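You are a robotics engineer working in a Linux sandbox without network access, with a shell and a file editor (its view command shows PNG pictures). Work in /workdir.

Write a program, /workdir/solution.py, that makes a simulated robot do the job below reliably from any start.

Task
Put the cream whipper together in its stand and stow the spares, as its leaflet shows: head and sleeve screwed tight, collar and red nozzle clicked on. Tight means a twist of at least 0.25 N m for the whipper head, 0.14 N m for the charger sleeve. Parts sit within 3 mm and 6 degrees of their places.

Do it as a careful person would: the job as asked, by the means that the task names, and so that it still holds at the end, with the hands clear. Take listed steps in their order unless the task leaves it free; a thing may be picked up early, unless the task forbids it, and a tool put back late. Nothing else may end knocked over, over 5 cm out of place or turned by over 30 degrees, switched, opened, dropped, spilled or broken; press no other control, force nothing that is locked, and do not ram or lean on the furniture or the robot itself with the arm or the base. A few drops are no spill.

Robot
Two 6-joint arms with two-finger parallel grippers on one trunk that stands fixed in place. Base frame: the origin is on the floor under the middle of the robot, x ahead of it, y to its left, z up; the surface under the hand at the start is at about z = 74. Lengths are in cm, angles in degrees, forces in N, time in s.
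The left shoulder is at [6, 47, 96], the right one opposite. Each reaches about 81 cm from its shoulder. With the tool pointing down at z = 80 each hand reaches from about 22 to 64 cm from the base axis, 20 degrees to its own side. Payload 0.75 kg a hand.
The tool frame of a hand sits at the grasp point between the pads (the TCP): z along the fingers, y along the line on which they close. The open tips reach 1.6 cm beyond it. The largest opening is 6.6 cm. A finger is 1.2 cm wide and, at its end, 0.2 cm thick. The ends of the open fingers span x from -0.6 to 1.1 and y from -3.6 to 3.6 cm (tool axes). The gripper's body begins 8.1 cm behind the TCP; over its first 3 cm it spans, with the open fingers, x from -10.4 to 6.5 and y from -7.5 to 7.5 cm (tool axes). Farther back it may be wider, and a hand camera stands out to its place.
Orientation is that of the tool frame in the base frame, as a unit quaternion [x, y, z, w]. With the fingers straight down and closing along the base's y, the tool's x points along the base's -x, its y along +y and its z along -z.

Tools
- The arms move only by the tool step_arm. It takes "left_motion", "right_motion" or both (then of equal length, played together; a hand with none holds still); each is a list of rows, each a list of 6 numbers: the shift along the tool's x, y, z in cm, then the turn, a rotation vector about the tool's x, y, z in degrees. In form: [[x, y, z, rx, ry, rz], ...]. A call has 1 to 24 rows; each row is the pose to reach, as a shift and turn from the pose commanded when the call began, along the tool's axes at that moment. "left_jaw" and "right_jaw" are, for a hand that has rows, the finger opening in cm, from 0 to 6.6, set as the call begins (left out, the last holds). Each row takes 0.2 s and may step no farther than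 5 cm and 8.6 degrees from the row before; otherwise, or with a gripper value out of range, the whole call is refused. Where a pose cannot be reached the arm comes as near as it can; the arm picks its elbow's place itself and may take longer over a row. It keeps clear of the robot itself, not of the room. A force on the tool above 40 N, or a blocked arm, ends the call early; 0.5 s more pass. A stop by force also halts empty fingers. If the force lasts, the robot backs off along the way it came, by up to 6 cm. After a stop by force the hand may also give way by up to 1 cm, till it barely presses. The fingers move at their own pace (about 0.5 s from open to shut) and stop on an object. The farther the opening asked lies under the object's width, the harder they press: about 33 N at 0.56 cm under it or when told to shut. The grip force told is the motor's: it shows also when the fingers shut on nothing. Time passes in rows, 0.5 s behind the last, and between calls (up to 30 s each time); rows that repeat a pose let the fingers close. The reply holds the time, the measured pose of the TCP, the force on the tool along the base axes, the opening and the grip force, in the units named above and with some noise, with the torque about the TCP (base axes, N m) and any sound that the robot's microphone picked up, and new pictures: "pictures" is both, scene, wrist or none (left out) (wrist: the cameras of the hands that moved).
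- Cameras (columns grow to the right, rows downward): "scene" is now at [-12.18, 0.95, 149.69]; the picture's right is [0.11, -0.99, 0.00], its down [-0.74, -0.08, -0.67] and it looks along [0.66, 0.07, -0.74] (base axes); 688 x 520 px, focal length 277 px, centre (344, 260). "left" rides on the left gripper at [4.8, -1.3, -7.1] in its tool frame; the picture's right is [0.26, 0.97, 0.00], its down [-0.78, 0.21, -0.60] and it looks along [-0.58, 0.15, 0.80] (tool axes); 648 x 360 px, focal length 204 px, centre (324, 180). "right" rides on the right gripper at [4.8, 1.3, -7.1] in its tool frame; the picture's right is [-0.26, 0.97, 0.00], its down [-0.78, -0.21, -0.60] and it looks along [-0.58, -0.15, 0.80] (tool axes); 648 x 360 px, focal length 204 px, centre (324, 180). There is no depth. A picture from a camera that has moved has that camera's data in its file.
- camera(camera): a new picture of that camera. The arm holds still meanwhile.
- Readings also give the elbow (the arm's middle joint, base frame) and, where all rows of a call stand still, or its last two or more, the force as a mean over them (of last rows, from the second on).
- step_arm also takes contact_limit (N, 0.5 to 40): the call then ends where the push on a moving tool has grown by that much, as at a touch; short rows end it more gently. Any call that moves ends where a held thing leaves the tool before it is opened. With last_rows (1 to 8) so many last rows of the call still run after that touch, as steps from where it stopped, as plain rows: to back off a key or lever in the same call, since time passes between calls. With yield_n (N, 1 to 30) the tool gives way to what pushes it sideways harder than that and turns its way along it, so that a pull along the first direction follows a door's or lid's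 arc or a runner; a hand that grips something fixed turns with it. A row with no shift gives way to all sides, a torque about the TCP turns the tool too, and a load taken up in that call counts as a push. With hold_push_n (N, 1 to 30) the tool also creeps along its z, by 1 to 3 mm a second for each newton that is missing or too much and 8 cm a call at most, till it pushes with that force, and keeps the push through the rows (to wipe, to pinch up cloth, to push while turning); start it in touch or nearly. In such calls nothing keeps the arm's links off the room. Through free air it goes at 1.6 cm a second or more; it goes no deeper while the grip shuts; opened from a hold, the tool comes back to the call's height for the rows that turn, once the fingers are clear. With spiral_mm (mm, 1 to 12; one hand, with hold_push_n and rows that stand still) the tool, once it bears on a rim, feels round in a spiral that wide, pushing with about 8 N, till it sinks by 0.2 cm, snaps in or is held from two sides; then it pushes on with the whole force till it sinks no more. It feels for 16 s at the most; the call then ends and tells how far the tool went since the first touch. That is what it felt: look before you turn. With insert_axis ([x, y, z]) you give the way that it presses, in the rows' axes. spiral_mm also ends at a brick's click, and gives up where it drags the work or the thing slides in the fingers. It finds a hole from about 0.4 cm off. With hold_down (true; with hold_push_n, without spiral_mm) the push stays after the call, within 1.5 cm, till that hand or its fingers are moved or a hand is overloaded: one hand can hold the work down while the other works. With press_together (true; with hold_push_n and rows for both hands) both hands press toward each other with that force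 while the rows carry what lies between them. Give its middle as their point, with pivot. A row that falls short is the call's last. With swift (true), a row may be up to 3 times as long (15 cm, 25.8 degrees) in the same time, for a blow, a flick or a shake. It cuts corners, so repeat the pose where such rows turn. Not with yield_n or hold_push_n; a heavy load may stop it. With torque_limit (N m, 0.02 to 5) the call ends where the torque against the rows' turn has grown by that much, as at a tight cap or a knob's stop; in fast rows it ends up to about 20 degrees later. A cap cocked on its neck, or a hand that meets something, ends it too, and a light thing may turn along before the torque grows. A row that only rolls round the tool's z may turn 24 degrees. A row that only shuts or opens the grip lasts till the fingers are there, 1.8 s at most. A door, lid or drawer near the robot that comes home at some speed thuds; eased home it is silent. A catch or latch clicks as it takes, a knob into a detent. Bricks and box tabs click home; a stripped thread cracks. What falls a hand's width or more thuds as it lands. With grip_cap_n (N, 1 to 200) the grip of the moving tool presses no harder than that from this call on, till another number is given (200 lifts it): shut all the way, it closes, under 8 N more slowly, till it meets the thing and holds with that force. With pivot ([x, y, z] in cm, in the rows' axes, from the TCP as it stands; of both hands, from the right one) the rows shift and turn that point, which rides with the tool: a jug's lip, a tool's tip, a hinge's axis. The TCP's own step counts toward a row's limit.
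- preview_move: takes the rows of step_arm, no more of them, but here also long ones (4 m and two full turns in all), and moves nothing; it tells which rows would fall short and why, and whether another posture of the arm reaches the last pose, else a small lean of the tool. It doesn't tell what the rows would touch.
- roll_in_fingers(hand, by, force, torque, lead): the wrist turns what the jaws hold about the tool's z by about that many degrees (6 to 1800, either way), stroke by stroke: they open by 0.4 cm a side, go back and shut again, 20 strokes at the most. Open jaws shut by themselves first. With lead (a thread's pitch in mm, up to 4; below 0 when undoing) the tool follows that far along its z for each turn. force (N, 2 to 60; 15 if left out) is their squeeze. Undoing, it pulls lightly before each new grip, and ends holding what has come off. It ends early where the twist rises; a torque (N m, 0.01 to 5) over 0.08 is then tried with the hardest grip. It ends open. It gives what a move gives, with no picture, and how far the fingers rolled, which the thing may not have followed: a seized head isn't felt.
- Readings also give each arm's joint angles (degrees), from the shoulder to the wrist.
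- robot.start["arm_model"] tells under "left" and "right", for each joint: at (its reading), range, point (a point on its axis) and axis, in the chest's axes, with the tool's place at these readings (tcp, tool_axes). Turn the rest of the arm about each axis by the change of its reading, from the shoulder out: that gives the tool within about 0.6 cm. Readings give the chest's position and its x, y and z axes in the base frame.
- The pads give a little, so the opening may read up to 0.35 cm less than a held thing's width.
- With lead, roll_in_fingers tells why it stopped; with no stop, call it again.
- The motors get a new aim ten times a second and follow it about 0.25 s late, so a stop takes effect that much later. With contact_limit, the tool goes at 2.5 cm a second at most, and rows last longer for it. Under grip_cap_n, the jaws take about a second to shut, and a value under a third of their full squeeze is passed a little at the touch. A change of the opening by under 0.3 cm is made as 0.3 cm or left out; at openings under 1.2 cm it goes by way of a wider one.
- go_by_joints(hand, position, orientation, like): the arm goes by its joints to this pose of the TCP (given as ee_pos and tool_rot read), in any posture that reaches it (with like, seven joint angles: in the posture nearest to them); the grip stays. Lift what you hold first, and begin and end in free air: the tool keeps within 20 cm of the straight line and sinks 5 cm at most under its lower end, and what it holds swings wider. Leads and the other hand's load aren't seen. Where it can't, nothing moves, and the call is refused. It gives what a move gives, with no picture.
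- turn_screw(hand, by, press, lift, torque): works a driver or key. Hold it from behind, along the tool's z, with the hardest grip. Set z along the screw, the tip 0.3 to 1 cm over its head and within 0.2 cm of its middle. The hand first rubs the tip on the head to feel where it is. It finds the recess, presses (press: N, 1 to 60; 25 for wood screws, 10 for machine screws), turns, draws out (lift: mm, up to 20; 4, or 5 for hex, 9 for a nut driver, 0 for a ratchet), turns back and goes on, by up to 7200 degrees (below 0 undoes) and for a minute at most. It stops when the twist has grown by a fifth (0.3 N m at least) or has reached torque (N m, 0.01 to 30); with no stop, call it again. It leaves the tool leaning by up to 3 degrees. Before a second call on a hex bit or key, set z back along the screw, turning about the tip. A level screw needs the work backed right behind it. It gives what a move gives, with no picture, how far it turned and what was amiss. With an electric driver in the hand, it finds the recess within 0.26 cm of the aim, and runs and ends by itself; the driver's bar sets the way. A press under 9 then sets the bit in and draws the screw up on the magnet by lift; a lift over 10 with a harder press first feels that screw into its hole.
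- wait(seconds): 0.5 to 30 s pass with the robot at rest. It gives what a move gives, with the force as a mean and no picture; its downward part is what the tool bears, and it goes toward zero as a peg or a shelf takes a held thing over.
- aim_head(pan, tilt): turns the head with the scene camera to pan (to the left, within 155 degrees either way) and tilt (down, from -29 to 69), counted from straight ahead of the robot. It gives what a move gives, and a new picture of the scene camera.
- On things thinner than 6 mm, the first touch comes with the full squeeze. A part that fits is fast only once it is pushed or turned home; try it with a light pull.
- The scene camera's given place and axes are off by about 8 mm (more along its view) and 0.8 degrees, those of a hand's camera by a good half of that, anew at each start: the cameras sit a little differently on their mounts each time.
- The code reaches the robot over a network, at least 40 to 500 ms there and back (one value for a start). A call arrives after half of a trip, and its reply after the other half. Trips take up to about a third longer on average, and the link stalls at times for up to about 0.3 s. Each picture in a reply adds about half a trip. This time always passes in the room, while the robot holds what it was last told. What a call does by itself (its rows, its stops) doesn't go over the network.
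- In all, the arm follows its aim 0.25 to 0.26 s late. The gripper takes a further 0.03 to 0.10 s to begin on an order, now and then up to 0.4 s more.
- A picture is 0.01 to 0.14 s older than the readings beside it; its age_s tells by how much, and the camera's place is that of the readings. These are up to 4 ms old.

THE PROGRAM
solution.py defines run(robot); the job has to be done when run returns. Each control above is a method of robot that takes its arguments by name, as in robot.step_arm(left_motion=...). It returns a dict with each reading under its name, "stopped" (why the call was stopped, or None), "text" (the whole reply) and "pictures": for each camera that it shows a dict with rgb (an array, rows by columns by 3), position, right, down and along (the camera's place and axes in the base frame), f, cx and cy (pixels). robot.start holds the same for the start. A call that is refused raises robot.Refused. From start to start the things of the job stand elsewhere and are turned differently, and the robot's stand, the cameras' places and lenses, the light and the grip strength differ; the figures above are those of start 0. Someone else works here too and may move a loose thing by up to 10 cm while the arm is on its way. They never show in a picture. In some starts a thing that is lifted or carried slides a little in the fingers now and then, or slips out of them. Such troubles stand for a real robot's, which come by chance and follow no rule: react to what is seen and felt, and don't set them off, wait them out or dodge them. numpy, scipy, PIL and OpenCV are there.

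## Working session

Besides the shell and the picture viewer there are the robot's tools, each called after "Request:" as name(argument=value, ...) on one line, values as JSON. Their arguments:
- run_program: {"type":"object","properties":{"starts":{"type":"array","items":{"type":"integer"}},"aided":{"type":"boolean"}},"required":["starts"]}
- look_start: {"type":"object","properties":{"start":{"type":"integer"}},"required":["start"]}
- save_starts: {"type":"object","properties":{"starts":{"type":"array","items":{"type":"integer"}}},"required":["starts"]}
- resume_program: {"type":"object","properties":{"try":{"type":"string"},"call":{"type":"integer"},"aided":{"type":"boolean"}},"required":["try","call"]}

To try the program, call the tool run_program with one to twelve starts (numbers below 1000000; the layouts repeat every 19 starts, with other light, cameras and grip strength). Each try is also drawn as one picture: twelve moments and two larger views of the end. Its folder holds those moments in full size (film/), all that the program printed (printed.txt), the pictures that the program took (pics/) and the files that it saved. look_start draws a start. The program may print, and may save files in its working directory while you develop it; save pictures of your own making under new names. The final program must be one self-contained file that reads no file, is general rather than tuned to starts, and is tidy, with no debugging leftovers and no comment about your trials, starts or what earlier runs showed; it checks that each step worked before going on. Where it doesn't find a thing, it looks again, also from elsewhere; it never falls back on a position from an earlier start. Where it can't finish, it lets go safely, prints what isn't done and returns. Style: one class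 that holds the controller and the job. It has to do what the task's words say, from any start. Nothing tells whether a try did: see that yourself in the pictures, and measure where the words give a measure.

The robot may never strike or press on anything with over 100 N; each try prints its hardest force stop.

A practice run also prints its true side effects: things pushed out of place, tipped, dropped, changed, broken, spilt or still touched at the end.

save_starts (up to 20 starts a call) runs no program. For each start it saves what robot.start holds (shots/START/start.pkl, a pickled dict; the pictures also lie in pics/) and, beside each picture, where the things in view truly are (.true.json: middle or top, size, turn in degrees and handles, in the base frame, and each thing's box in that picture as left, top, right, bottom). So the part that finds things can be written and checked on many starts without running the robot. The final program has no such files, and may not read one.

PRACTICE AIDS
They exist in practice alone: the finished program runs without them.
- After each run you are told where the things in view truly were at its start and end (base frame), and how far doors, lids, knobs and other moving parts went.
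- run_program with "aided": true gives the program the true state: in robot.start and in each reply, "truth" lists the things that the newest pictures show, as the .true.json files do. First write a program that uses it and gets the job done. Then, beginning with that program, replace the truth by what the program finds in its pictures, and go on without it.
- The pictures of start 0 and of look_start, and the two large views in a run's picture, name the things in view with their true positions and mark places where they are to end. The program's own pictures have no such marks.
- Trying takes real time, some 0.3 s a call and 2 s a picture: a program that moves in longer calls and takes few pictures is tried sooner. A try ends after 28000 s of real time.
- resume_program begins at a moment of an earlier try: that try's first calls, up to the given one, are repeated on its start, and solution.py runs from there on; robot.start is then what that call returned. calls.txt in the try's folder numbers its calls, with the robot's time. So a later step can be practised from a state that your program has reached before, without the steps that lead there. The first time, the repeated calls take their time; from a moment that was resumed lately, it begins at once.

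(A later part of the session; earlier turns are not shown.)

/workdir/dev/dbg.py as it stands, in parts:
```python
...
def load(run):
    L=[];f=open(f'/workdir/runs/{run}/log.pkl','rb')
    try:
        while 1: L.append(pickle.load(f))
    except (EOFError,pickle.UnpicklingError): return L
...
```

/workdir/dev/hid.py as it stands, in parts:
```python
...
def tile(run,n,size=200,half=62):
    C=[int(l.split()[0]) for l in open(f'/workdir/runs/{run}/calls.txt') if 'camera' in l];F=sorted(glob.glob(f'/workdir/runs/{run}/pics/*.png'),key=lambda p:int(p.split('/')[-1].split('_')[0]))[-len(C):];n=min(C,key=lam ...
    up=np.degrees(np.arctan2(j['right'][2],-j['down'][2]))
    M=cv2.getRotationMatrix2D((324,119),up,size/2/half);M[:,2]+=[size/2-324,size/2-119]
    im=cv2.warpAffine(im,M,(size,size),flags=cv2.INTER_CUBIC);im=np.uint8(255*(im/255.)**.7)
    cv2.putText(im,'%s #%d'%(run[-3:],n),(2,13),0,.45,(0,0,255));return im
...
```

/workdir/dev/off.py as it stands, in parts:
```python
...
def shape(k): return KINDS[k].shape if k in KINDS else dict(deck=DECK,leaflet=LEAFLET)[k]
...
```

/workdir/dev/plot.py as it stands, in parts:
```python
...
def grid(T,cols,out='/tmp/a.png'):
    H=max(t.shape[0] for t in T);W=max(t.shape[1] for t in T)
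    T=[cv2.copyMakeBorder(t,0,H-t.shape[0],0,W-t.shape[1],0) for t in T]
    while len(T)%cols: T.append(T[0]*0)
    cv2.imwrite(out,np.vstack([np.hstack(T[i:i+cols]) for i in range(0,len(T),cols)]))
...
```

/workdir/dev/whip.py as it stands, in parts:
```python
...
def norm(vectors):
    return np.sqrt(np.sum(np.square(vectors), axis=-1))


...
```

Request:
run_program(starts=[137,124,125,126,127,128])

```text
start 137: the program ran to its end; ended at 1981 s after 916 calls; force stops 1, the hardest at 40 N; side effects: none; picture: runs/054_start137/film.png
truly, at the start (base frame, cm): whipper stand middle [49.2, 5.5, 76.3], turned 109.0 degrees; whipper flask middle [55.6, 36.1, 79.7], turned -87.0 degrees; neck seal middle [43.1, 23.5, 74.5], turned 8.0 degrees; valve pin middle [52.7, -21.6, 74.8], turned 139.0 degrees; white nozzle middle [31.1, -24.1, 75.1], turned -63.0 degrees; blue nozzle middle [53.4, 30.1, 75.1], turned 75.0 degrees; cream charger middle [53.0, -10.6, 77.2], turned 77.0 degrees; cream charger middle [34.8, -11.9, 77.2], turned -142.0 degrees; cream charger middle [48.0, -24.0, 77.2], turned -151.0 degrees; cream charger middle [60.4, -26.6, 77.2], turned 73.0 degrees; whipper head middle [33.0, 34.0, 76.6], turned -132.0 degrees; valve collar middle [55.7, 23.6, 75.0], turned -146.0 degrees; red nozzle middle [48.5, 22.6, 74.8], turned -167.0 degrees; charger sleeve middle [33.3, 11.5, 75.5], turned -112.0 degrees; charger block middle [44.0, -17.0, 76.0], turned -90.0 degrees; cacao liqueur bottle middle [44.0, -31.0, 82.0], turned -90.0 degrees
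truly, at the end (base frame, cm): whipper stand middle [49.2, 5.5, 76.3], turned 109.0 degrees; whipper flask middle [51.3, -0.7, 81.1], turned -144.0 degrees; white nozzle middle [50.8, 8.7, 76.5], turned 117.0 degrees; blue nozzle middle [49.2, 13.4, 76.5], turned 55.0 degrees; cream charger middle [46.4, 5.6, 78.6], turned 17.0 degrees; cream charger middle [45.1, 9.4, 78.6], turned -110.0 degrees; cream charger middle [43.9, 13.2, 78.6], turned 144.0 degrees; whipper head middle [52.1, -0.3, 88.2], turned -63.0 degrees; valve collar middle [50.5, 0.8, 89.6], turned 90.0 degrees; red nozzle middle [50.6, 0.8, 91.4], turned 151.0 degrees; charger sleeve middle [52.0, -2.0, 92.4], turned 74.0 degrees; brass jigger middle [34.0, -39.5, 77.7], turned -90.0 degrees; blue curacao bottle middle [44.0, -39.5, 82.0], turned -90.0 degrees; cacao liqueur bottle middle [44.0, -31.0, 82.0], turned -90.0 degrees; dust cover middle [33.0, -69.5, 77.0], turned -90.0 degrees; banana liqueur bottle middle [53.0, -39.5, 82.0], turned -90.0 degrees

start 124: the program ran to its end; ended at 1790 s after 794 calls; force stops 0; side effects: none; picture: runs/054_start124/film.png
truly, at the start (base frame, cm): whipper stand middle [50.0, 15.5, 76.3], turned -90.0 degrees; whipper flask middle [49.3, 36.3, 79.7], turned 116.0 degrees; neck seal middle [38.4, 16.2, 74.5], turned 72.0 degrees; white nozzle middle [37.3, -6.1, 75.1], turned 140.0 degrees; blue nozzle middle [41.6, 6.4, 75.1], turned 67.0 degrees; cream charger middle [50.8, -4.7, 77.2], turned -140.0 degrees; cream charger middle [42.5, 0.5, 77.2], turned -147.0 degrees; cream charger middle [50.8, -19.2, 77.2], turned -59.0 degrees; cream charger middle [36.5, -0.5, 77.2], turned 160.0 degrees; whipper head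 middle [53.0, 47.2, 76.6], turned 127.0 degrees; valve collar middle [41.2, 38.6, 75.0], turned -158.0 degrees; red nozzle middle [45.6, -3.6, 74.8], turned -18.0 degrees; charger sleeve middle [30.4, 0.3, 75.5], turned 53.0 degrees; charger block middle [44.0, -12.0, 76.0], turned -90.0 degrees; cacao liqueur bottle middle [44.0, -26.0, 82.0], turned -90.0 degrees; white rum bottle middle [53.0, -26.0, 82.0], turned -90.0 degrees
truly, at the end (base frame, cm): whipper stand middle [50.0, 15.5, 76.3], turned -90.0 degrees; whipper flask middle [50.0, 22.1, 81.1], turned 92.0 degrees; white nozzle middle [47.4, 13.0, 76.5], turned -160.0 degrees; blue nozzle middle [47.4, 8.0, 76.5], turned 68.0 degrees; cream charger middle [52.5, 10.5, 78.6], turned -79.0 degrees; cream charger middle [52.6, 14.5, 78.6], turned -96.0 degrees; cream charger middle [52.6, 6.5, 78.6], turned 41.0 degrees; whipper head middle [50.0, 23.0, 88.2], turned -1.0 degrees; valve collar middle [48.2, 22.1, 89.6], turned -168.0 degrees; red nozzle middle [48.2, 22.1, 91.4], turned -160.0 degrees; charger sleeve middle [51.4, 22.1, 92.4], turned 69.0 degrees; brass jigger middle [34.0, -34.5, 77.7], turned -90.0 degrees; blue curacao bottle middle [44.0, -34.5, 82.0], turned -90.0 degrees; dust cover middle [33.0, -64.5, 77.0], turned -90.0 degrees; cacao liqueur bottle middle [44.0, -26.0, 82.0], turned -90.0 degrees; dust cover middle [33.0, -71.3, 77.0], turned -90.0 degrees

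start 125: the program ran to its end; ended at 1812 s after 841 calls; force stops 0; side effects: none; picture: runs/054_start125/film.png
truly, at the start (base frame, cm): whipper stand middle [52.2, 14.7, 76.3], turned -89.0 degrees; whipper flask middle [39.7, 9.7, 79.7], turned -128.0 degrees; neck seal middle [34.6, 25.4, 74.5], turned 36.0 degrees; valve pin middle [49.4, 0.4, 74.8], turned 86.0 degrees; white nozzle middle [32.7, 5.5, 75.1], turned 143.0 degrees; blue nozzle middle [43.4, 29.2, 75.1], turned -43.0 degrees; cream charger middle [62.1, -23.7, 77.2], turned 127.0 degrees; cream charger middle [58.2, -14.1, 77.2], turned 83.0 degrees; cream charger middle [52.3, -6.0, 77.2], turned 32.0 degrees; cream charger middle [54.1, -18.1, 77.2], turned -91.0 degrees; whipper head middle [33.7, 39.2, 76.6], turned 97.0 degrees; valve collar middle [43.6, 46.5, 75.0], turned -88.0 degrees; red nozzle middle [39.9, 18.7, 74.8], turned 158.0 degrees; charger sleeve middle [39.3, 0.5, 75.5], turned -150.0 degrees; cacao liqueur bottle middle [44.0, -26.0, 82.0], turned -90.0 degrees; charger block middle [44.0, -12.0, 76.0], turned -90.0 degrees
truly, at the end (base frame, cm): whipper stand middle [52.2, 14.7, 76.3], turned -89.0 degrees; whipper flask middle [52.0, 21.3, 81.1], turned 31.0 degrees; white nozzle middle [49.7, 12.2, 76.5], turned -77.0 degrees; blue nozzle middle [49.8, 7.1, 76.5], turned 8.0 degrees; cream charger middle [55.1, 5.8, 78.6], turned -133.0 degrees; cream charger middle [55.0, 9.8, 78.7], turned 133.0 degrees; cream charger middle [54.8, 13.8, 78.6], turned 120.0 degrees; whipper head middle [51.8, 22.1, 88.2], turned 12.0 degrees; valve collar middle [50.3, 20.9, 89.6], turned -168.0 degrees; red nozzle middle [50.3, 20.9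, 91.4], turned -167.0 degrees; charger sleeve middle [53.4, 21.6, 92.4], turned 110.0 degrees; brass jigger middle [34.0, -34.5, 77.7], turned -90.0 degrees; blue curacao bottle middle [44.0, -34.5, 82.0], turned -90.0 degrees; dust cover middle [33.0, -64.5, 77.0], turned -90.0 degrees; cacao liqueur bottle middle [44.0, -26.0, 82.0], turned -90.0 degrees; dust cover middle [33.0, -71.3, 77.0], turned -90.0 degrees
Trouble: the head slipped out of the fingers.

start 126: the program ran to its end; ended at 2072 s after 889 calls; force stops 0; side effects: none; picture: runs/054_start126/film.png
truly, at the start (base frame, cm): whipper stand middle [50.8, 11.4, 76.3], turned -92.0 degrees; whipper flask middle [51.3, 31.7, 79.7], turned 6.0 degrees; neck seal middle [40.5, 20.8, 74.5], turned -103.0 degrees; valve pin middle [30.5, -23.8, 74.8], turned -95.0 degrees; white nozzle middle [55.1, -10.3, 75.1], turned 42.0 degrees; blue nozzle middle [38.8, 8.2, 75.1], turned 3.0 degrees; cream charger middle [35.1, -1.7, 77.2], turned 101.0 degrees; cream charger middle [43.0, -25.5, 77.2], turned -68.0 degrees; cream charger middle [30.3, -25.4, 77.2], turned 54.0 degrees; cream charger middle [29.9, -10.5, 77.2], turned -149.0 degrees; whipper head middle [37.2, 30.8, 76.6], turned 141.0 degrees; valve collar middle [49.7, -6.4, 75.0], turned -93.0 degrees; red nozzle middle [28.8, 30.4, 74.8], turned 139.0 degrees; charger sleeve middle [60.7, -26.0, 75.5], turned 169.0 degrees; charger block middle [38.5, -17.4, 76.0], turned -85.0 degrees; cacao liqueur bottle middle [44.0, -31.0, 82.0], turned -90.0 degrees
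truly, at the end (base frame, cm): whipper stand middle [50.7, 11.4, 76.3], turned -91.0 degrees; whipper flask middle [50.9, 17.9, 81.1], turned -17.0 degrees; blue nozzle middle [47.9, 3.9, 76.5], turned -47.0 degrees; cream charger middle [53.1, 2.3, 78.6], turned 3.0 degrees; cream charger middle [53.3, 10.3, 78.6], turned -6.0 degrees; cream charger middle [53.2, 6.4, 78.7], turned -39.0 degrees; whipper head middle [51.2, 18.8, 88.2], turned -20.0 degrees; valve collar middle [49.3, 18.6, 89.6], turned -160.0 degrees; red nozzle middle [49.3, 18.5, 91.4], turned 150.0 degrees; charger sleeve middle [52.3, 17.5, 92.4], turned 137.0 degrees; brass jigger middle [34.0, -39.5, 77.7], turned -90.0 degrees; blue curacao bottle middle [44.0, -39.5, 82.0], turned -90.0 degrees; cacao liqueur bottle middle [44.0, -31.0, 82.0], turned -90.0 degrees; dust cover middle [33.0, -69.5, 77.0], turned -90.0 degrees; banana liqueur bottle middle [53.0, -39.5, 82.0], turned -90.0 degrees; white rum bottle middle [53.0, -31.0, 82.0], turned -90.0 degrees

start 127: the program ran to its end; ended at 1709 s after 815 calls; force stops 0; side effects: none; picture: runs/054_start127/film.png
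truly, at the start (base frame, cm): whipper stand middle [51.6, 3.1, 76.3], turned -86.0 degrees; whipper flask middle [31.6, 26.3, 79.7], turned 15.0 degrees; neck seal middle [39.8, 19.6, 74.5], turned -98.0 degrees; valve pin middle [49.2, -30.2, 74.8], turned -54.0 degrees; white nozzle middle [40.9, -5.6, 75.1], turned -119.0 degrees; blue nozzle middle [34.8, 37.8, 75.1], turned -94.0 degrees; cream charger middle [42.1, 0.1, 77.2], turned -70.0 degrees; cream charger middle [28.3, -9.1, 77.2], turned 119.0 degrees; cream charger middle [32.5, -1.7, 77.2], turned -114.0 degrees; cream charger middle [44.8, -29.3, 77.2], turned 36.0 degrees; whipper head middle [50.7, 22.2, 76.6], turned 9.0 degrees; valve collar middle [39.2, 34.5, 75.0], turned -128.0 degrees; red nozzle middle [40.4, 9.8, 74.8], turned -94.0 degrees; charger sleeve middle [56.6, -15.3, 75.5], turned -23.0 degrees; cacao liqueur bottle middle [44.0, -36.0, 82.0], turned -90.0 degrees; white rum bottle middle [53.0, -36.0, 82.0], turned -90.0 degrees
truly, at the end (base frame, cm): whipper stand middle [51.6, 3.1, 76.3], turned -86.0 degrees; whipper flask middle [51.1, 9.5, 81.1], turned -68.0 degrees; white nozzle middle [49.2, 0.4, 76.5], turned -158.0 degrees; blue nozzle middle [49.5, -4.5, 76.5], turned -24.0 degrees; cream charger middle [54.5, -1.8, 78.6], turned -90.0 degrees; cream charger middle [54.2, 2.2, 78.7], turned 38.0 degrees; cream charger middle [54.8, -5.7, 78.6], turned 117.0 degrees; whipper head middle [50.7, 10.3, 88.2], turned 31.0 degrees; valve collar middle [49.6, 8.6, 89.6], turned 179.0 degrees; red nozzle middle [49.6, 8.6, 91.4], turned 159.0 degrees; charger sleeve middle [52.4, 10.3, 92.4], turned -160.0 degrees; brass jigger middle [34.0, -44.5, 77.7], turned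 -90.0 degrees; blue curacao bottle middle [44.0, -44.5, 82.0], turned -90.0 degrees; cacao liqueur bottle middle [44.0, -36.0, 82.0], turned -90.0 degrees; banana liqueur bottle middle [53.0, -44.5, 82.0], turned -90.0 degrees; white rum bottle middle [53.0, -36.0, 82.0], turned -90.0 degrees

start 128: the program ran to its end; ended at 1709 s after 787 calls; force stops 0; side effects: none; picture: runs/054_start128/film.png
truly, at the start (base frame, cm): whipper stand middle [47.1, 8.6, 76.3], turned -84.0 degrees; whipper flask middle [50.2, 30.7, 79.7], turned -142.0 degrees; neck seal middle [37.2, 26.9, 74.5], turned -73.0 degrees; white nozzle middle [44.7, -15.0, 75.1], turned -9.0 degrees; blue nozzle middle [35.5, -3.1, 75.1], turned 84.0 degrees; cream charger middle [29.1, -11.8, 77.2], turned -39.0 degrees; cream charger middle [52.0, -16.2, 74.9], turned 2.0 degrees; cream charger middle [41.0, -14.8, 77.2], turned 25.0 degrees; cream charger middle [41.9, -29.7, 77.2], turned -88.0 degrees; whipper head middle [33.6, 14.3, 76.6], turned -68.0 degrees; valve collar middle [34.3, -11.6, 75.0], turned 144.0 degrees; red nozzle middle [39.3, -7.0, 74.8], turned -150.0 degrees; charger sleeve middle [52.8, -28.2, 75.5], turned 163.0 degrees; cacao liqueur bottle middle [44.0, -36.0, 82.0], turned -90.0 degrees; charger block middle [44.0, -22.0, 76.0], turned -90.0 degrees; white rum bottle middle [53.0, -36.0, 82.0], turned -90.0 degrees
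truly, at the end (base frame, cm): whipper stand middle [47.1, 8.6, 76.3], turned -83.0 degrees; whipper flask middle [46.3, 15.1, 81.1], turned -104.0 degrees; white nozzle middle [44.8, 5.8, 76.5], turned -108.0 degrees; blue nozzle middle [45.3, 0.8, 76.5], turned 124.0 degrees; cream charger middle [50.7, 0.0, 78.6], turned 43.0 degrees; cream charger middle [49.8, 7.9, 78.7], turned 105.0 degrees; cream charger middle [50.3, 3.9, 78.6], turned -32.0 degrees; whipper head middle [46.1, 16.0, 88.2], turned 13.0 degrees; valve collar middle [44.6, 14.7, 89.6], turned -169.0 degrees; red nozzle middle [44.6, 14.7, 91.4], turned -145.0 degrees; charger sleeve middle [47.7, 15.4, 92.4], turned -132.0 degrees; brass jigger middle [34.0, -44.5, 77.7], turned -90.0 degrees; blue curacao bottle middle [44.0, -44.5, 82.0], turned -90.0 degrees; cacao liqueur bottle middle [44.0, -36.0, 82.0], turned -90.0 degrees; banana liqueur bottle middle [53.0, -44.5, 82.0], turned -90.0 degrees; white rum bottle middle [53.0, -36.0, 82.0], turned -90.0 degrees
Trouble: the pin isn't where it was.
```

View /workdir/runs/054_start126/film.png

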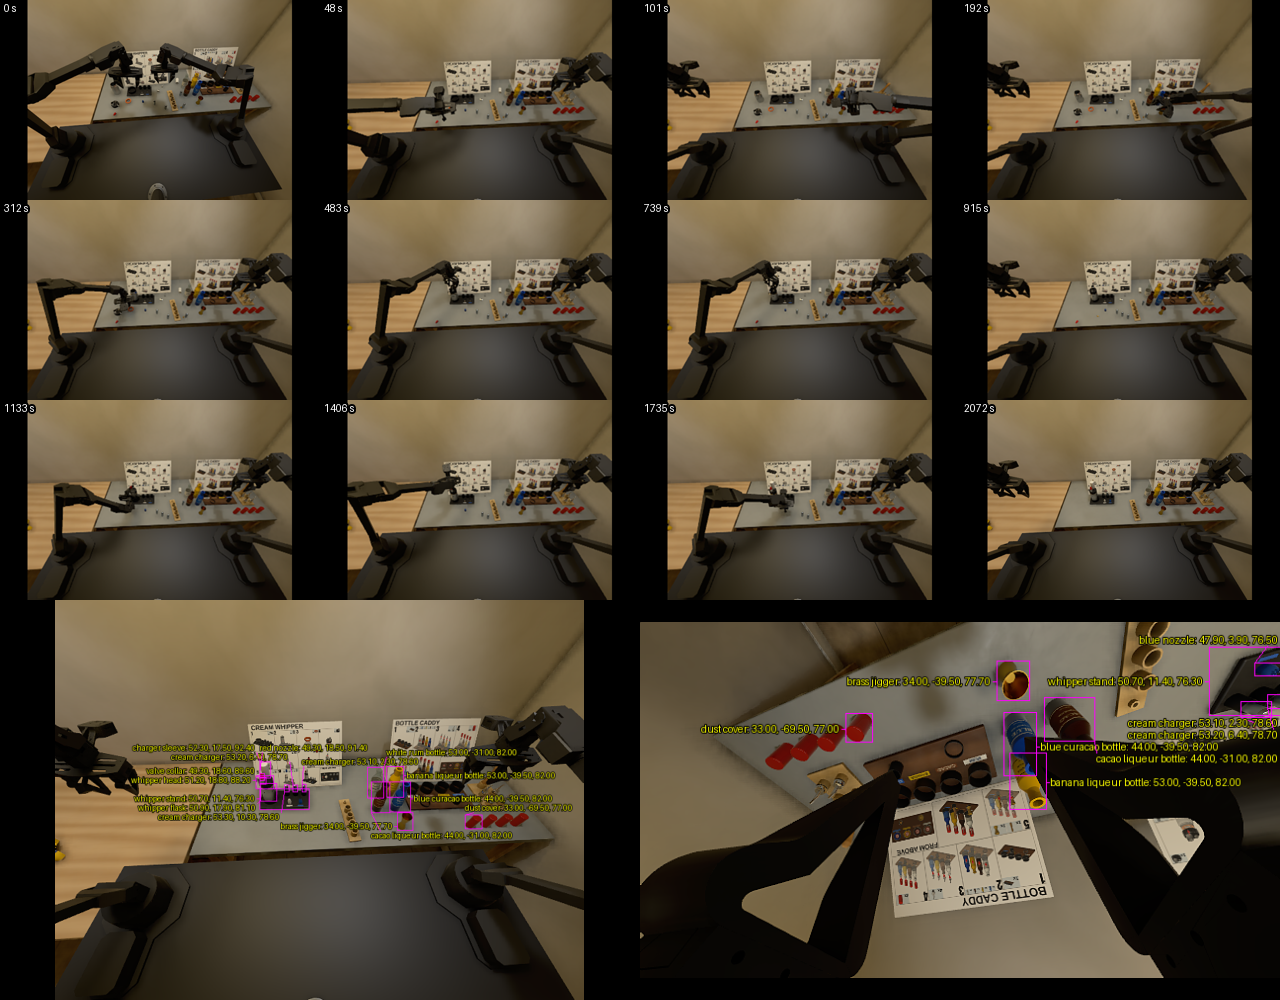

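```bash
cd /workdir; ls runs/054_start126/film; ls runs/054_start126/pics | tail -12; cat dev/hid.py; for s in 137 124 125 126 127 128; do echo $s; cat runs/054_start$s/printed.txt; grep -iv "step_arm$\|camera$\|aim_head$" runs/054_start$s/calls.txt | head; done
```

```text
00_0s.png
01_48s.png
02_101s.png
03_192s.png
04_312s.png
05_483s.png
06_739s.png
07_915s.png
08_1133s.png
09_1406s.png
10_1735s.png
11_2072s.png
924_right.json
924_right.png
926_right.json
926_right.png
930_right.json
930_right.png
938_right.json
938_right.png
949_right.json
949_right.png
952_right.json
952_right.png
import cv2,glob,json,numpy as np,sys
sys.path.insert(0,'/workdir/dev')
from plot import grid
def tile(run,n,size=200,half=62):
    C=[int(l.split()[0]) for l in open(f'/workdir/runs/{run}/calls.txt') if 'camera' in l];F=sorted(glob.glob(f'/workdir/runs/{run}/pics/*.png'),key=lambda p:int(p.split('/')[-1].split('_')[0]))[-len(C):];n=min(C,key=lambda c:abs(c-n));f=F[C.index(n)];im=cv2.imread(f);j=json.load(open(f[:-3]+'json'))
    up=np.degrees(np.arctan2(j['right'][2],-j['down'][2]))
    M=cv2.getRotationMatrix2D((324,119),up,size/2/half);M[:,2]+=[size/2-324,size/2-119]
    im=cv2.warpAffine(im,M,(size,size),flags=cv2.INTER_CUBIC);im=np.uint8(255*(im/255.)**.7)
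    cv2.putText(im,'%s #%d'%(run[-3:],n),(2,13),0,.45,(0,0,255));return im
if __name__=='__main__':
    P={112:(372,374,552,554,712,714),113:(202,204,445,447,582,584),114:(160,163,355,357,482,484),115:(167,169,361,364,474,476),116:(175,177,389,391,455,461),117:(161,163,342,344,450,453)}
    grid([tile('048_start%d'%s,n) for s,N in P.items() for n in N],6,'/tmp/hid.png')
137
4 10.8 s wait
7 14.2 s wait
10 19.9 s wait
13 24.2 s wait
16 27.6 s wait
19 32.5 s wait
23 41.6 s wait
26 46.1 s wait
30 54.2 s wait
36 70.0 s wait
124
4 11.3 s wait
7 15.1 s wait
10 21.1 s wait
13 25.7 s wait
16 29.5 s wait
19 34.7 s wait
23 44.2 s wait
26 49.0 s wait
30 57.6 s wait
36 73.9 s wait
125
Trouble: the head slipped out of the fingers.
4 10.7 s wait
7 14.1 s wait
10 19.6 s wait
13 23.7 s wait
16 27.0 s wait
19 31.7 s wait
23 40.6 s wait
26 45.0 s wait
30 53.0 s wait
36 68.5 s wait
126
4 11.8 s wait
7 15.6 s wait
10 21.6 s wait
13 26.2 s wait
16 30.1 s wait
19 35.3 s wait
23 44.9 s wait
26 49.7 s wait
30 58.3 s wait
36 74.8 s wait
127
4 10.0 s wait
7 13.3 s wait
10 18.8 s wait
13 22.8 s wait
16 26.1 s wait
19 30.8 s wait
23 39.7 s wait
26 44.0 s wait
30 51.8 s wait
36 67.3 s wait
128
Trouble: the pin isn't where it was.
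4 10.5 s wait
7 14.0 s wait
10 19.6 s wait
13 23.9 s wait
16 27.4 s wait
19 32.2 s wait
23 41.5 s wait
26 46.2 s wait
30 54.3 s wait
36 70.2 s wait
```

```bash
cd /workdir/dev && cat > last.py <<'EOF'
import sys,glob,os
from hid import *
R=[os.path.basename(p) for p in sorted(glob.glob('/workdir/runs/%s_*'%sys.argv[1]))]
def lastcams(run,k):
    C=[int(l.split()[0]) for l in open(f'/workdir/runs/{run}/calls.txt') if 'camera' in l];return C[k]
T=[]
for r in R:
    T+=[tile(r,lastcams(r,-1),320,130)]
    f=sorted(glob.glob(f'/workdir/runs/{r}/film/*.png'))[-1];im=cv2.imread(f);h,w=im.shape[:2]
    T+=[cv2.resize(im[h//2-85:h//2+55,w//2-120:w//2+20],(320,320),interpolation=cv2.INTER_CUBIC)]
grid(T,4,'/tmp/last.png')
EOF
../py last.py 054
```

```text
(no output)
```

View /tmp/last.png

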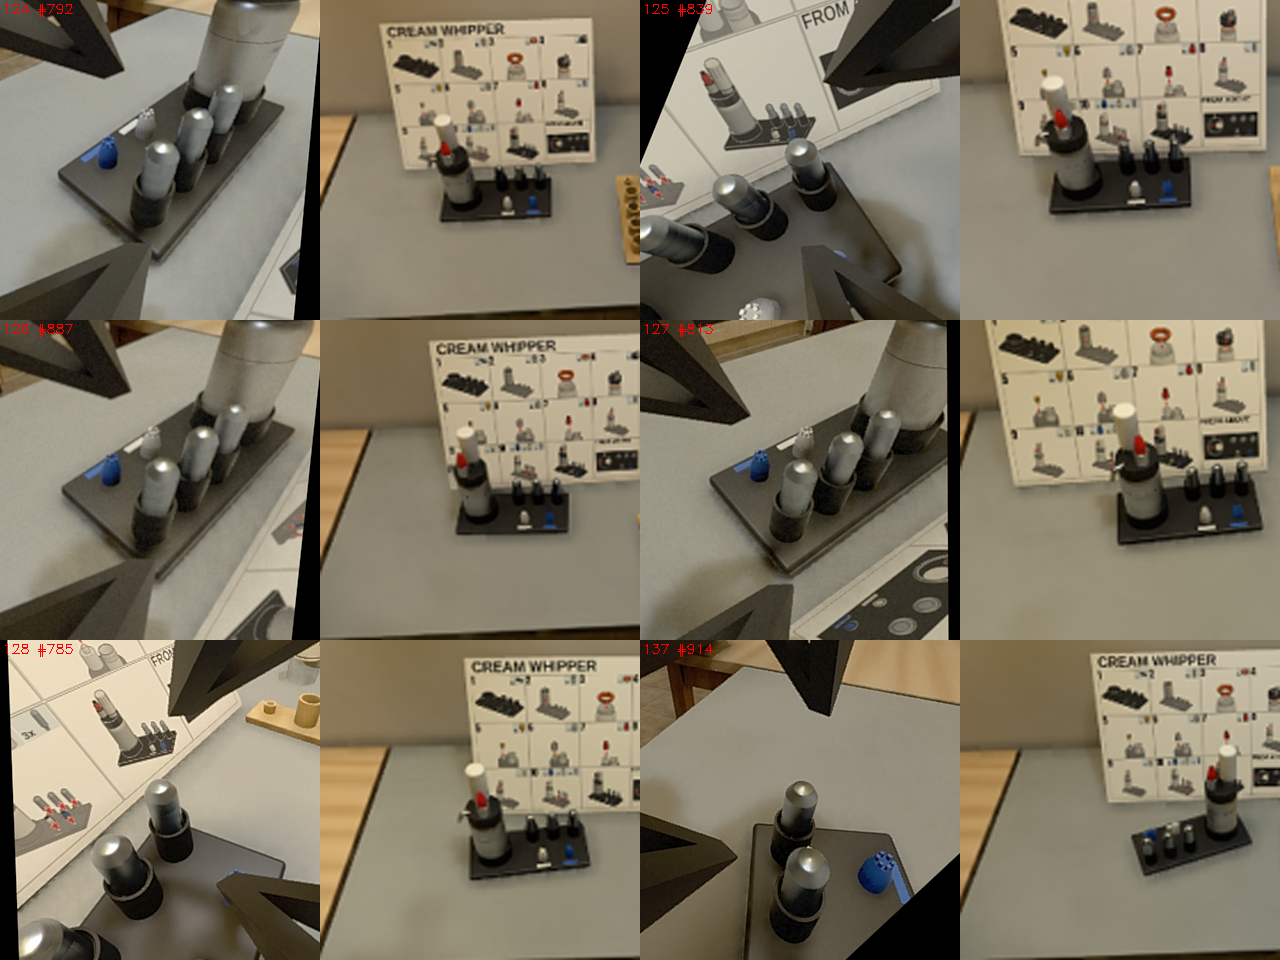

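Request:
run_program(starts=[140,142,156,129,131,132])

```text
start 140: the program ran to its end; ended at 2084 s after 875 calls; force stops 0; side effects: none; picture: runs/055_start140/film.png
truly, at the start (base frame, cm): whipper stand middle [51.3, 11.3, 76.3], turned 77.0 degrees; whipper flask middle [58.2, 35.0, 79.7], turned -18.0 degrees; neck seal middle [39.1, 8.4, 74.5], turned 8.0 degrees; valve pin middle [63.9, -22.8, 74.8], turned -84.0 degrees; white nozzle middle [56.3, -11.5, 75.1], turned -61.0 degrees; blue nozzle middle [46.3, 38.6, 75.1], turned 127.0 degrees; cream charger middle [39.1, -26.1, 77.2], turned 89.0 degrees; cream charger middle [56.8, -17.6, 77.2], turned -174.0 degrees; cream charger middle [54.9, -28.7, 77.2], turned -36.0 degrees; cream charger middle [60.7, -5.1, 77.2], turned 81.0 degrees; whipper head middle [46.4, 29.9, 76.6], turned -5.0 degrees; valve collar middle [51.3, -4.0, 75.0], turned 167.0 degrees; red nozzle middle [49.3, -27.7, 74.8], turned -141.0 degrees; charger sleeve middle [40.9, -13.2, 75.5], turned -152.0 degrees; cacao liqueur bottle middle [49.0, -36.0, 82.0], turned -90.0 degrees; blue curacao bottle middle [49.0, -44.5, 82.0], turned -90.0 degrees
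truly, at the end (base frame, cm): whipper stand middle [51.2, 11.3, 76.3], turned 77.0 degrees; whipper flask middle [49.7, 5.0, 81.1], turned 115.0 degrees; white nozzle middle [54.4, 13.1, 76.5], turned -62.0 degrees; blue nozzle middle [55.4, 18.1, 76.5], turned 7.0 degrees; cream charger middle [48.9, 12.9, 78.6], turned 147.0 degrees; cream charger middle [49.8, 16.8, 78.6], turned 33.0 degrees; cream charger middle [50.7, 20.7, 78.7], turned 71.0 degrees; whipper head middle [49.2, 5.7, 88.2], turned 39.0 degrees; valve collar middle [48.4, 3.9, 89.6], turned -133.0 degrees; red nozzle middle [48.4, 3.9, 91.4], turned -134.0 degrees; charger sleeve middle [50.9, 5.9, 92.4], turned -141.0 degrees; brass jigger middle [39.0, -44.5, 77.7], turned -90.0 degrees; blue curacao bottle middle [49.0, -44.5, 82.0], turned -90.0 degrees; cacao liqueur bottle middle [49.0, -36.0, 82.0], turned -90.0 degrees; banana liqueur bottle middle [58.0, -44.5, 82.0], turned -90.0 degrees; dust cover middle [38.0, -74.5, 77.0], turned -90.0 degrees

start 142: the program ran to its end; ended at 1872 s after 829 calls; force stops 1, the hardest at 43 N; side effects: none; picture: runs/055_start142/film.png
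truly, at the start (base frame, cm): whipper stand middle [43.5, 4.2, 76.3], turned 83.0 degrees; whipper flask middle [32.9, 24.0, 79.7], turned -89.0 degrees; neck seal middle [40.9, 22.3, 74.5], turned -103.0 degrees; valve pin middle [40.2, -21.5, 74.8], turned -117.0 degrees; white nozzle middle [26.3, -4.4, 75.1], turned -163.0 degrees; blue nozzle middle [25.9, 18.4, 75.1], turned 157.0 degrees; cream charger middle [32.9, 15.7, 77.2], turned 147.0 degrees; cream charger middle [33.0, -28.3, 77.2], turned -100.0 degrees; cream charger middle [63.5, -23.3, 77.2], turned 24.0 degrees; cream charger middle [27.7, 4.2, 77.2], turned 114.0 degrees; whipper head middle [41.2, 42.1, 76.6], turned -5.0 degrees; valve collar middle [46.1, 30.4, 75.0], turned 15.0 degrees; red nozzle middle [47.2, 20.4, 74.8], turned -115.0 degrees; charger sleeve middle [51.3, -24.8, 75.5], turned -171.0 degrees; charger block middle [43.6, -15.3, 76.0], turned -85.0 degrees; whipper leaflet middle [65.2, 10.8, 87.3], turned -90.0 degrees
truly, at the end (base frame, cm): whipper stand middle [43.5, 4.2, 76.3], turned 83.0 degrees; whipper flask middle [42.7, -2.1, 81.1], turned -93.0 degrees; white nozzle middle [46.4, 6.4, 76.5], turned -83.0 degrees; blue nozzle middle [47.1, 11.4, 76.5], turned -97.0 degrees; cream charger middle [41.1, 5.5, 78.6], turned 166.0 degrees; cream charger middle [42.2, 13.5, 78.6], turned 9.0 degrees; cream charger middle [41.6, 9.6, 78.7], turned 113.0 degrees; whipper head middle [42.9, -1.3, 88.2], turned -13.0 degrees; valve collar middle [41.0, -1.7, 89.6], turned 164.0 degrees; red nozzle middle [41.0, -1.7, 91.4], turned 152.0 degrees; charger sleeve middle [44.1, -2.4, 92.4], turned 173.0 degrees; blue curacao bottle middle [39.0, -39.5, 82.0], turned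 -90.0 degrees; brass jigger middle [29.0, -39.5, 77.7], turned -90.0 degrees; cacao liqueur bottle middle [39.0, -31.0, 82.0], turned -90.0 degrees; banana liqueur bottle middle [48.0, -39.5, 82.0], turned -90.0 degrees; white rum bottle middle [48.0, -31.0, 82.0], turned -90.0 degrees
Trouble: the head slipped out of the fingers.

start 156: the program ran to its end; ended at 1922 s after 893 calls; force stops 2, the hardest at 40 N; side effects: none; picture: runs/055_start156/film.png
truly, at the start (base frame, cm): whipper stand middle [49.2, 5.5, 76.3], turned 109.0 degrees; whipper flask middle [55.5, 36.2, 79.7], turned -87.0 degrees; neck seal middle [43.1, 23.5, 74.5], turned 8.0 degrees; valve pin middle [52.7, -21.6, 74.8], turned 139.0 degrees; white nozzle middle [31.1, -24.1, 75.1], turned -63.0 degrees; blue nozzle middle [53.4, 30.2, 75.1], turned 75.0 degrees; cream charger middle [53.0, -10.6, 77.2], turned 77.0 degrees; cream charger middle [34.9, -11.9, 77.2], turned -142.0 degrees; cream charger middle [48.0, -24.0, 77.2], turned -151.0 degrees; cream charger middle [60.4, -26.5, 77.2], turned 73.0 degrees; whipper head middle [33.0, 34.1, 76.6], turned -132.0 degrees; valve collar middle [55.7, 23.7, 75.0], turned -146.0 degrees; red nozzle middle [48.5, 22.6, 74.8], turned -167.0 degrees; charger sleeve middle [33.3, 11.5, 75.5], turned -112.0 degrees; cacao liqueur bottle middle [44.0, -31.0, 82.0], turned -90.0 degrees; charger block middle [44.0, -17.0, 76.0], turned -90.0 degrees
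truly, at the end (base frame, cm): whipper stand middle [49.2, 5.5, 76.3], turned 109.0 degrees; whipper flask middle [51.2, -0.6, 81.1], turned -143.0 degrees; white nozzle middle [50.8, 8.8, 76.5], turned 118.0 degrees; blue nozzle middle [49.2, 13.5, 76.5], turned 55.0 degrees; cream charger middle [46.4, 5.7, 78.6], turned 17.0 degrees; cream charger middle [45.1, 9.5, 78.6], turned -111.0 degrees; cream charger middle [43.8, 13.2, 78.7], turned 146.0 degrees; whipper head middle [52.0, -0.1, 88.2], turned -57.0 degrees; valve collar middle [50.3, 0.8, 89.6], turned 97.0 degrees; red nozzle middle [50.3, 0.8, 91.4], turned 158.0 degrees; charger sleeve middle [52.0, -1.8, 92.4], turned 105.0 degrees; brass jigger middle [34.0, -39.5, 77.7], turned -90.0 degrees; blue curacao bottle middle [44.0, -39.5, 82.0], turned -90.0 degrees; cacao liqueur bottle middle [44.0, -31.0, 82.0], turned -90.0 degrees; dust cover middle [33.0, -69.5, 77.0], turned -90.0 degrees; banana liqueur bottle middle [53.0, -39.5, 82.0], turned -90.0 degrees

start 129: the program ran to its end; ended at 1964 s after 833 calls; force stops 0; side effects: none; picture: runs/055_start129/film.png
truly, at the start (base frame, cm): whipper stand middle [52.7, 1.7, 76.3], turned -90.0 degrees; whipper flask middle [38.4, 35.4, 79.7], turned -45.0 degrees; neck seal middle [43.0, 13.1, 74.5], turned 2.0 degrees; valve pin middle [42.9, -24.4, 75.8], turned -76.0 degrees; white nozzle middle [41.7, 4.5, 75.1], turned -22.0 degrees; blue nozzle middle [34.8, -1.1, 75.1], turned 48.0 degrees; cream charger middle [32.9, -17.2, 77.2], turned 38.0 degrees; cream charger middle [34.6, -28.6, 77.2], turned -87.0 degrees; cream charger middle [30.8, -13.1, 77.2], turned 168.0 degrees; cream charger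 middle [57.8, -17.0, 77.2], turned -49.0 degrees; whipper head middle [51.6, 30.0, 76.6], turned -172.0 degrees; valve collar middle [42.3, 24.1, 75.0], turned 152.0 degrees; red nozzle middle [32.2, 6.8, 74.8], turned 95.0 degrees; charger sleeve middle [40.0, -3.6, 75.5], turned -71.0 degrees; charger block middle [44.0, -22.0, 76.0], turned -90.0 degrees; cacao liqueur bottle middle [44.0, -36.0, 82.0], turned -90.0 degrees
truly, at the end (base frame, cm): whipper stand middle [52.7, 1.7, 76.3], turned -90.0 degrees; whipper flask middle [52.6, 8.2, 81.1], turned 162.0 degrees; white nozzle middle [50.1, -0.8, 76.5], turned -53.0 degrees; blue nozzle middle [50.2, -5.8, 76.5], turned 59.0 degrees; cream charger middle [55.3, -3.2, 78.6], turned 178.0 degrees; cream charger middle [55.3, 0.7, 78.6], turned -16.0 degrees; cream charger middle [55.4, -7.3, 78.6], turned -70.0 degrees; whipper head middle [52.0, 8.9, 88.2], turned 40.0 degrees; valve collar middle [51.2, 7.1, 89.6], turned 68.0 degrees; red nozzle middle [51.2, 7.1, 91.4], turned 171.0 degrees; charger sleeve middle [53.7, 9.2, 92.4], turned 94.0 degrees; brass jigger middle [34.0, -44.5, 77.7], turned -90.0 degrees; blue curacao bottle middle [44.0, -44.5, 82.0], turned -90.0 degrees; cacao liqueur bottle middle [44.0, -36.0, 82.0], turned -90.0 degrees; banana liqueur bottle middle [53.0, -44.5, 82.0], turned -90.0 degrees; white rum bottle middle [53.0, -36.0, 82.0], turned -90.0 degrees
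Trouble: the collar isn't where it was.

start 131: the program ran to its end; ended at 2502 s after 1071 calls; force stops 0; side effects: none; picture: runs/055_start131/film.png
truly, at the start (base frame, cm): whipper stand middle [49.8, 15.9, 76.3], turned -77.0 degrees; whipper flask middle [47.9, 36.9, 79.7], turned 177.0 degrees; neck seal middle [36.1, 23.4, 74.5], turned -7.0 degrees; white nozzle middle [31.4, -19.4, 75.1], turned -46.0 degrees; blue nozzle middle [37.7, 6.2, 75.1], turned -55.0 degrees; cream charger middle [65.0, -14.3, 77.2], turned 92.0 degrees; cream charger middle [37.6, -2.2, 77.2], turned -168.0 degrees; cream charger middle [41.5, -3.9, 77.2], turned -113.0 degrees; cream charger middle [28.8, 13.5, 77.2], turned 173.0 degrees; whipper head middle [33.0, 43.7, 76.6], turned 87.0 degrees; valve collar middle [71.2, 39.8, 75.0], turned 44.0 degrees; red nozzle middle [48.9, -2.5, 74.8], turned -143.0 degrees; charger sleeve middle [62.4, -21.9, 75.5], turned -45.0 degrees; cacao liqueur bottle middle [44.0, -26.0, 82.0], turned -90.0 degrees; charger block middle [44.0, -12.0, 76.0], turned -90.0 degrees; blue curacao bottle middle [44.0, -34.5, 82.0], turned -90.0 degrees
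truly, at the end (base frame, cm): whipper stand middle [49.8, 15.9, 76.3], turned -77.0 degrees; whipper flask middle [48.4, 22.3, 81.1], turned 33.0 degrees; white nozzle middle [47.9, 12.8, 76.5], turned 34.0 degrees; blue nozzle middle [48.9, 8.0, 76.5], turned -45.0 degrees; cream charger middle [54.3, 7.6, 78.7], turned 143.0 degrees; cream charger middle [52.6, 15.4, 78.6], turned -108.0 degrees; cream charger middle [53.5, 11.5, 78.6], turned -53.0 degrees; whipper head middle [48.6, 23.2, 88.2], turned -13.0 degrees; valve collar middle [46.7, 22.7, 89.6], turned -152.0 degrees; red nozzle middle [46.7, 22.7, 91.4], turned 60.0 degrees; charger sleeve middle [49.8, 22.0, 92.4], turned 54.0 degrees; brass jigger middle [34.0, -34.5, 77.7], turned -90.0 degrees; blue curacao bottle middle [44.0, -34.5, 82.0], turned -90.0 degrees; dust cover middle [33.0, -64.5, 77.0], turned -90.0 degrees; cacao liqueur bottle middle [44.0, -26.0, 82.0], turned -90.0 degrees; dust cover middle [33.0, -71.3, 77.0], turned -90.0 degrees
Trouble: the flask slipped out of the fingers.

start 132: the program ran to its end; ended at 2127 s after 878 calls; force stops 0; side effects: none; picture: runs/055_start132/film.png
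truly, at the start (base frame, cm): whipper stand middle [48.9, 12.3, 76.3], turned -89.0 degrees; whipper flask middle [39.2, 39.4, 79.7], turned 135.0 degrees; neck seal middle [30.0, 35.7, 74.5], turned -75.0 degrees; valve pin middle [46.5, -5.0, 74.8], turned -1.0 degrees; white nozzle middle [30.4, 23.6, 75.1], turned -138.0 degrees; blue nozzle middle [34.2, 18.8, 75.1], turned -122.0 degrees; cream charger middle [63.1, -12.7, 77.2], turned 174.0 degrees; cream charger middle [61.8, -17.2, 77.2], turned 42.0 degrees; cream charger middle [31.4, 6.1, 77.2], turned -160.0 degrees; cream charger middle [36.6, 0.8, 77.2], turned 157.0 degrees; whipper head middle [50.1, 41.4, 76.6], turned -140.0 degrees; valve collar middle [36.5, 8.5, 75.0], turned -3.0 degrees; red nozzle middle [33.2, -3.1, 74.8], turned 94.0 degrees; charger sleeve middle [36.7, -23.8, 75.5], turned 61.0 degrees; charger block middle [41.9, -11.2, 76.0], turned -84.0 degrees; cacao liqueur bottle middle [44.0, -31.0, 82.0], turned -90.0 degrees
truly, at the end (base frame, cm): whipper stand middle [48.9, 12.3, 76.3], turned -89.0 degrees; whipper flask middle [48.7, 18.8, 81.1], turned 127.0 degrees; white nozzle middle [46.3, 9.8, 76.5], turned 22.0 degrees; blue nozzle middle [46.5, 4.7, 76.5], turned 149.0 degrees; cream charger middle [51.6, 3.3, 78.7], turned 173.0 degrees; cream charger middle [51.5, 7.3, 78.6], turned 112.0 degrees; cream charger middle [51.5, 11.3, 78.6], turned -163.0 degrees; whipper head middle [48.5, 19.6, 88.2], turned 15.0 degrees; valve collar middle [47.0, 18.3, 89.6], turned -168.0 degrees; red nozzle middle [47.0, 18.3, 91.4], turned -159.0 degrees; charger sleeve middle [50.1, 19.2, 92.4], turned 43.0 degrees; brass jigger middle [34.0, -39.5, 77.7], turned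 -90.0 degrees; blue curacao bottle middle [44.0, -39.5, 82.0], turned -90.0 degrees; cacao liqueur bottle middle [44.0, -31.0, 82.0], turned -90.0 degrees; dust cover middle [33.0, -69.5, 77.0], turned -90.0 degrees; banana liqueur bottle middle [53.0, -39.5, 82.0], turned -90.0 degrees
Trouble: the flask has moved.
Trouble: the flask isn't where it was.
```

```bash
cd /workdir/dev && cat > endchk.py <<'EOF'
import numpy as np,glob,json,cv2
from plot import grid
# stand xy yaw, flask xy, head xy yaw, collar, red, sleeve, white, blue, chargers
E={'054_start137':(49.2,5.5,109,51.3,-.7,52.1,-.3,-63,50.5,.8,50.6,.8,52.0,-2.0,50.8,8.7,49.2,13.4,46.4,5.6,45.1,9.4,43.9,13.2),
'054_start124':(50,15.5,-90,50,22.1,50,23,-1,48.2,22.1,48.2,22.1,51.4,22.1,47.4,13,47.4,8,52.6,14.5,52.5,10.5,52.6,6.5),
'054_start125':(52.2,14.7,-89,52,21.3,51.8,22.1,12,50.3,20.9,50.3,20.9,53.4,21.6,49.7,12.2,49.8,7.1,54.8,13.8,55,9.8,55.1,5.8),
'054_start126':(50.7,11.4,-91.5,50.9,17.9,51.2,18.8,-20,49.3,18.6,49.3,18.5,52.3,17.5,np.nan,np.nan,47.9,3.9,53.3,10.3,53.2,6.4,53.1,2.3),
'054_start127':(51.6,3.1,-86,51.1,9.5,50.7,10.3,31,49.6,8.6,49.6,8.6,52.4,10.3,49.2,.4,49.5,-4.5,54.2,2.2,54.5,-1.8,54.8,-5.7),
'054_start128':(47.1,8.6,-83.5,46.3,15.1,46.1,16,13,44.6,14.7,44.6,14.7,47.7,15.4,44.8,5.8,45.3,.8,49.8,7.9,50.3,3.9,50.7,0),
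'055_start140':(51.2,11.3,77,49.7,5,49.2,5.7,39,48.4,3.9,48.4,3.9,50.9,5.9,54.4,13.1,55.4,18.1,48.9,12.9,49.8,16.8,50.7,20.7),
'055_start142':(43.5,4.2,83,42.7,-2.1,42.9,-1.3,-13,41,-1.7,41,-1.7,44.1,-2.4,46.4,6.4,47.1,11.4,41.1,5.5,41.6,9.6,42.2,13.5),
'055_start156':(49.2,5.5,109,51.2,-.6,52,-.1,-57,50.3,.8,50.3,.8,52,-1.8,50.8,8.8,49.2,13.5,46.4,5.7,45.1,9.5,43.8,13.2),
'055_start129':(52.7,1.7,-90,52.6,8.2,52,8.9,40,51.2,7.1,51.2,7.1,53.7,9.2,50.1,-.8,50.2,-5.8,55.3,.7,55.3,-3.2,55.4,-7.3),
'055_start131':(49.8,15.9,-77,48.4,22.3,48.6,23.2,-13,46.7,22.7,46.7,22.7,49.8,22,47.9,12.8,48.9,8,52.6,15.4,53.5,11.5,54.3,7.6),
'055_start132':(48.9,12.3,-89,48.7,18.8,48.5,19.6,15,47,18.3,47,18.3,50.1,19.2,46.3,9.8,46.5,4.7,51.5,11.3,51.5,7.3,51.6,3.3)}
def R(a): a=np.radians(a);return np.array([[np.cos(a),-np.sin(a)],[np.sin(a),np.cos(a)]])
rows=[]
for run,e in E.items():
    e=np.array(e,float);S,sy,F,H,hy=e[:2],e[2],e[3:5],e[5:7],e[7];P=e[8:].reshape(-1,2);A=H-R(hy)@[0,.93]
    d=[F-S-R(sy)@[-6.5,0],A-F,P[0]-A-R(hy)@[-1.75,0],P[1]-P[0],P[2]-A-R(hy)@[1.47,0]]+[p-S-R(sy)@a for p,a in zip(P[3:],[(2.55,-2.6),(7.57,-2.6),(1.07,2.6),(5.07,2.6),(9.07,2.6)])]
    print(run,'mm',np.round(10*np.linalg.norm(d,axis=1),1))
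    T=[]
    for f in sorted(glob.glob(f'/workdir/runs/{run}/pics/*t.json'),key=lambda p:int(p.split('/')[-1].split('_')[0])):
        j=json.load(open(f));v=np.r_[F,88.3]-j['position'];z=v@j['along']
        if z<3 or np.linalg.norm(v)>24: continue
        u=np.array([324,180])+j.get('f',204)*np.array([v@j['right'],v@j['down']])/z
        if np.linalg.norm(u-[324,119])>55: continue
        n=int(f.split('/')[-1].split('_')[0]);size=106;half=4.6*204/z
        M=cv2.getRotationMatrix2D(tuple(u),np.degrees(np.arctan2(j['right'][2],-j['down'][2])),size/2/half);M[:,2]+=size/2-u
        im=cv2.warpAffine(cv2.imread(f[:-4]+'png'),M,(size,size),flags=cv2.INTER_CUBIC);im=np.uint8(255*(im/255.)**.7);cv2.putText(im,'%s #%d'%(run[-3:],n),(2,11),0,.36,(0,0,255))
        if not T or n-T[-1][0]>16: T.append((n,im))
    T=[t[1] for t in T];rows.append((T+[0*T[0]]*16)[:16]);print(len(T))
grid(sum(rows,[]),16,'/tmp/hid.png')
EOF
../py endchk.py
```

```text
054_start137 mm [0.6 0.4 0.4 1.  0.7 0.6 1.  0.7 0.5 1.2]
16
054_start124 mm [1.  0.3 0.3 0.  0.8 0.5 0.7 0.7 1.2 0.7]
17
054_start125 mm [1.3 1.1 0.8 0.  1.1 1.1 0.7 1.3 1.7 1.9]
17
054_start126 mm [0.3 0.3 1.  1.  0.9 nan 0.  0.5 1.4 0.5]
16
054_start127 mm [1.  0.8 0.8 0.  0.6 0.3 1.4 0.7 0.5 0.7]
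15
054_start128 mm [0.8 0.1 0.  0.  0.5 0.3 0.8 0.7 0.6 1.2]
15
055_start140 mm [0.5 0.9 0.3 0.  0.3 1.4 0.4 0.3 0.3 0.2]
14
055_start142 mm [1.5 1.1 1.1 0.  1.4 0.2 1.  0.9 0.8 1.8]
16
055_start156 mm [1.2 0.2 0.7 0.  0.4 0.5 0.1 0.4 0.5 0.3]
14
055_start129 mm [1.  0.1 0.7 0.  0.7 0.5 1.2 0.7 1.7 1.2]
17
055_start131 mm [0.9 0.1 0.2 0.  0.4 0.7 0.9 0.5 0.5 0.9]
17
055_start132 mm [0.9 1.1 0.7 0.  1.3 1.1 0.7 0.3 0.9 0.6]
16
```

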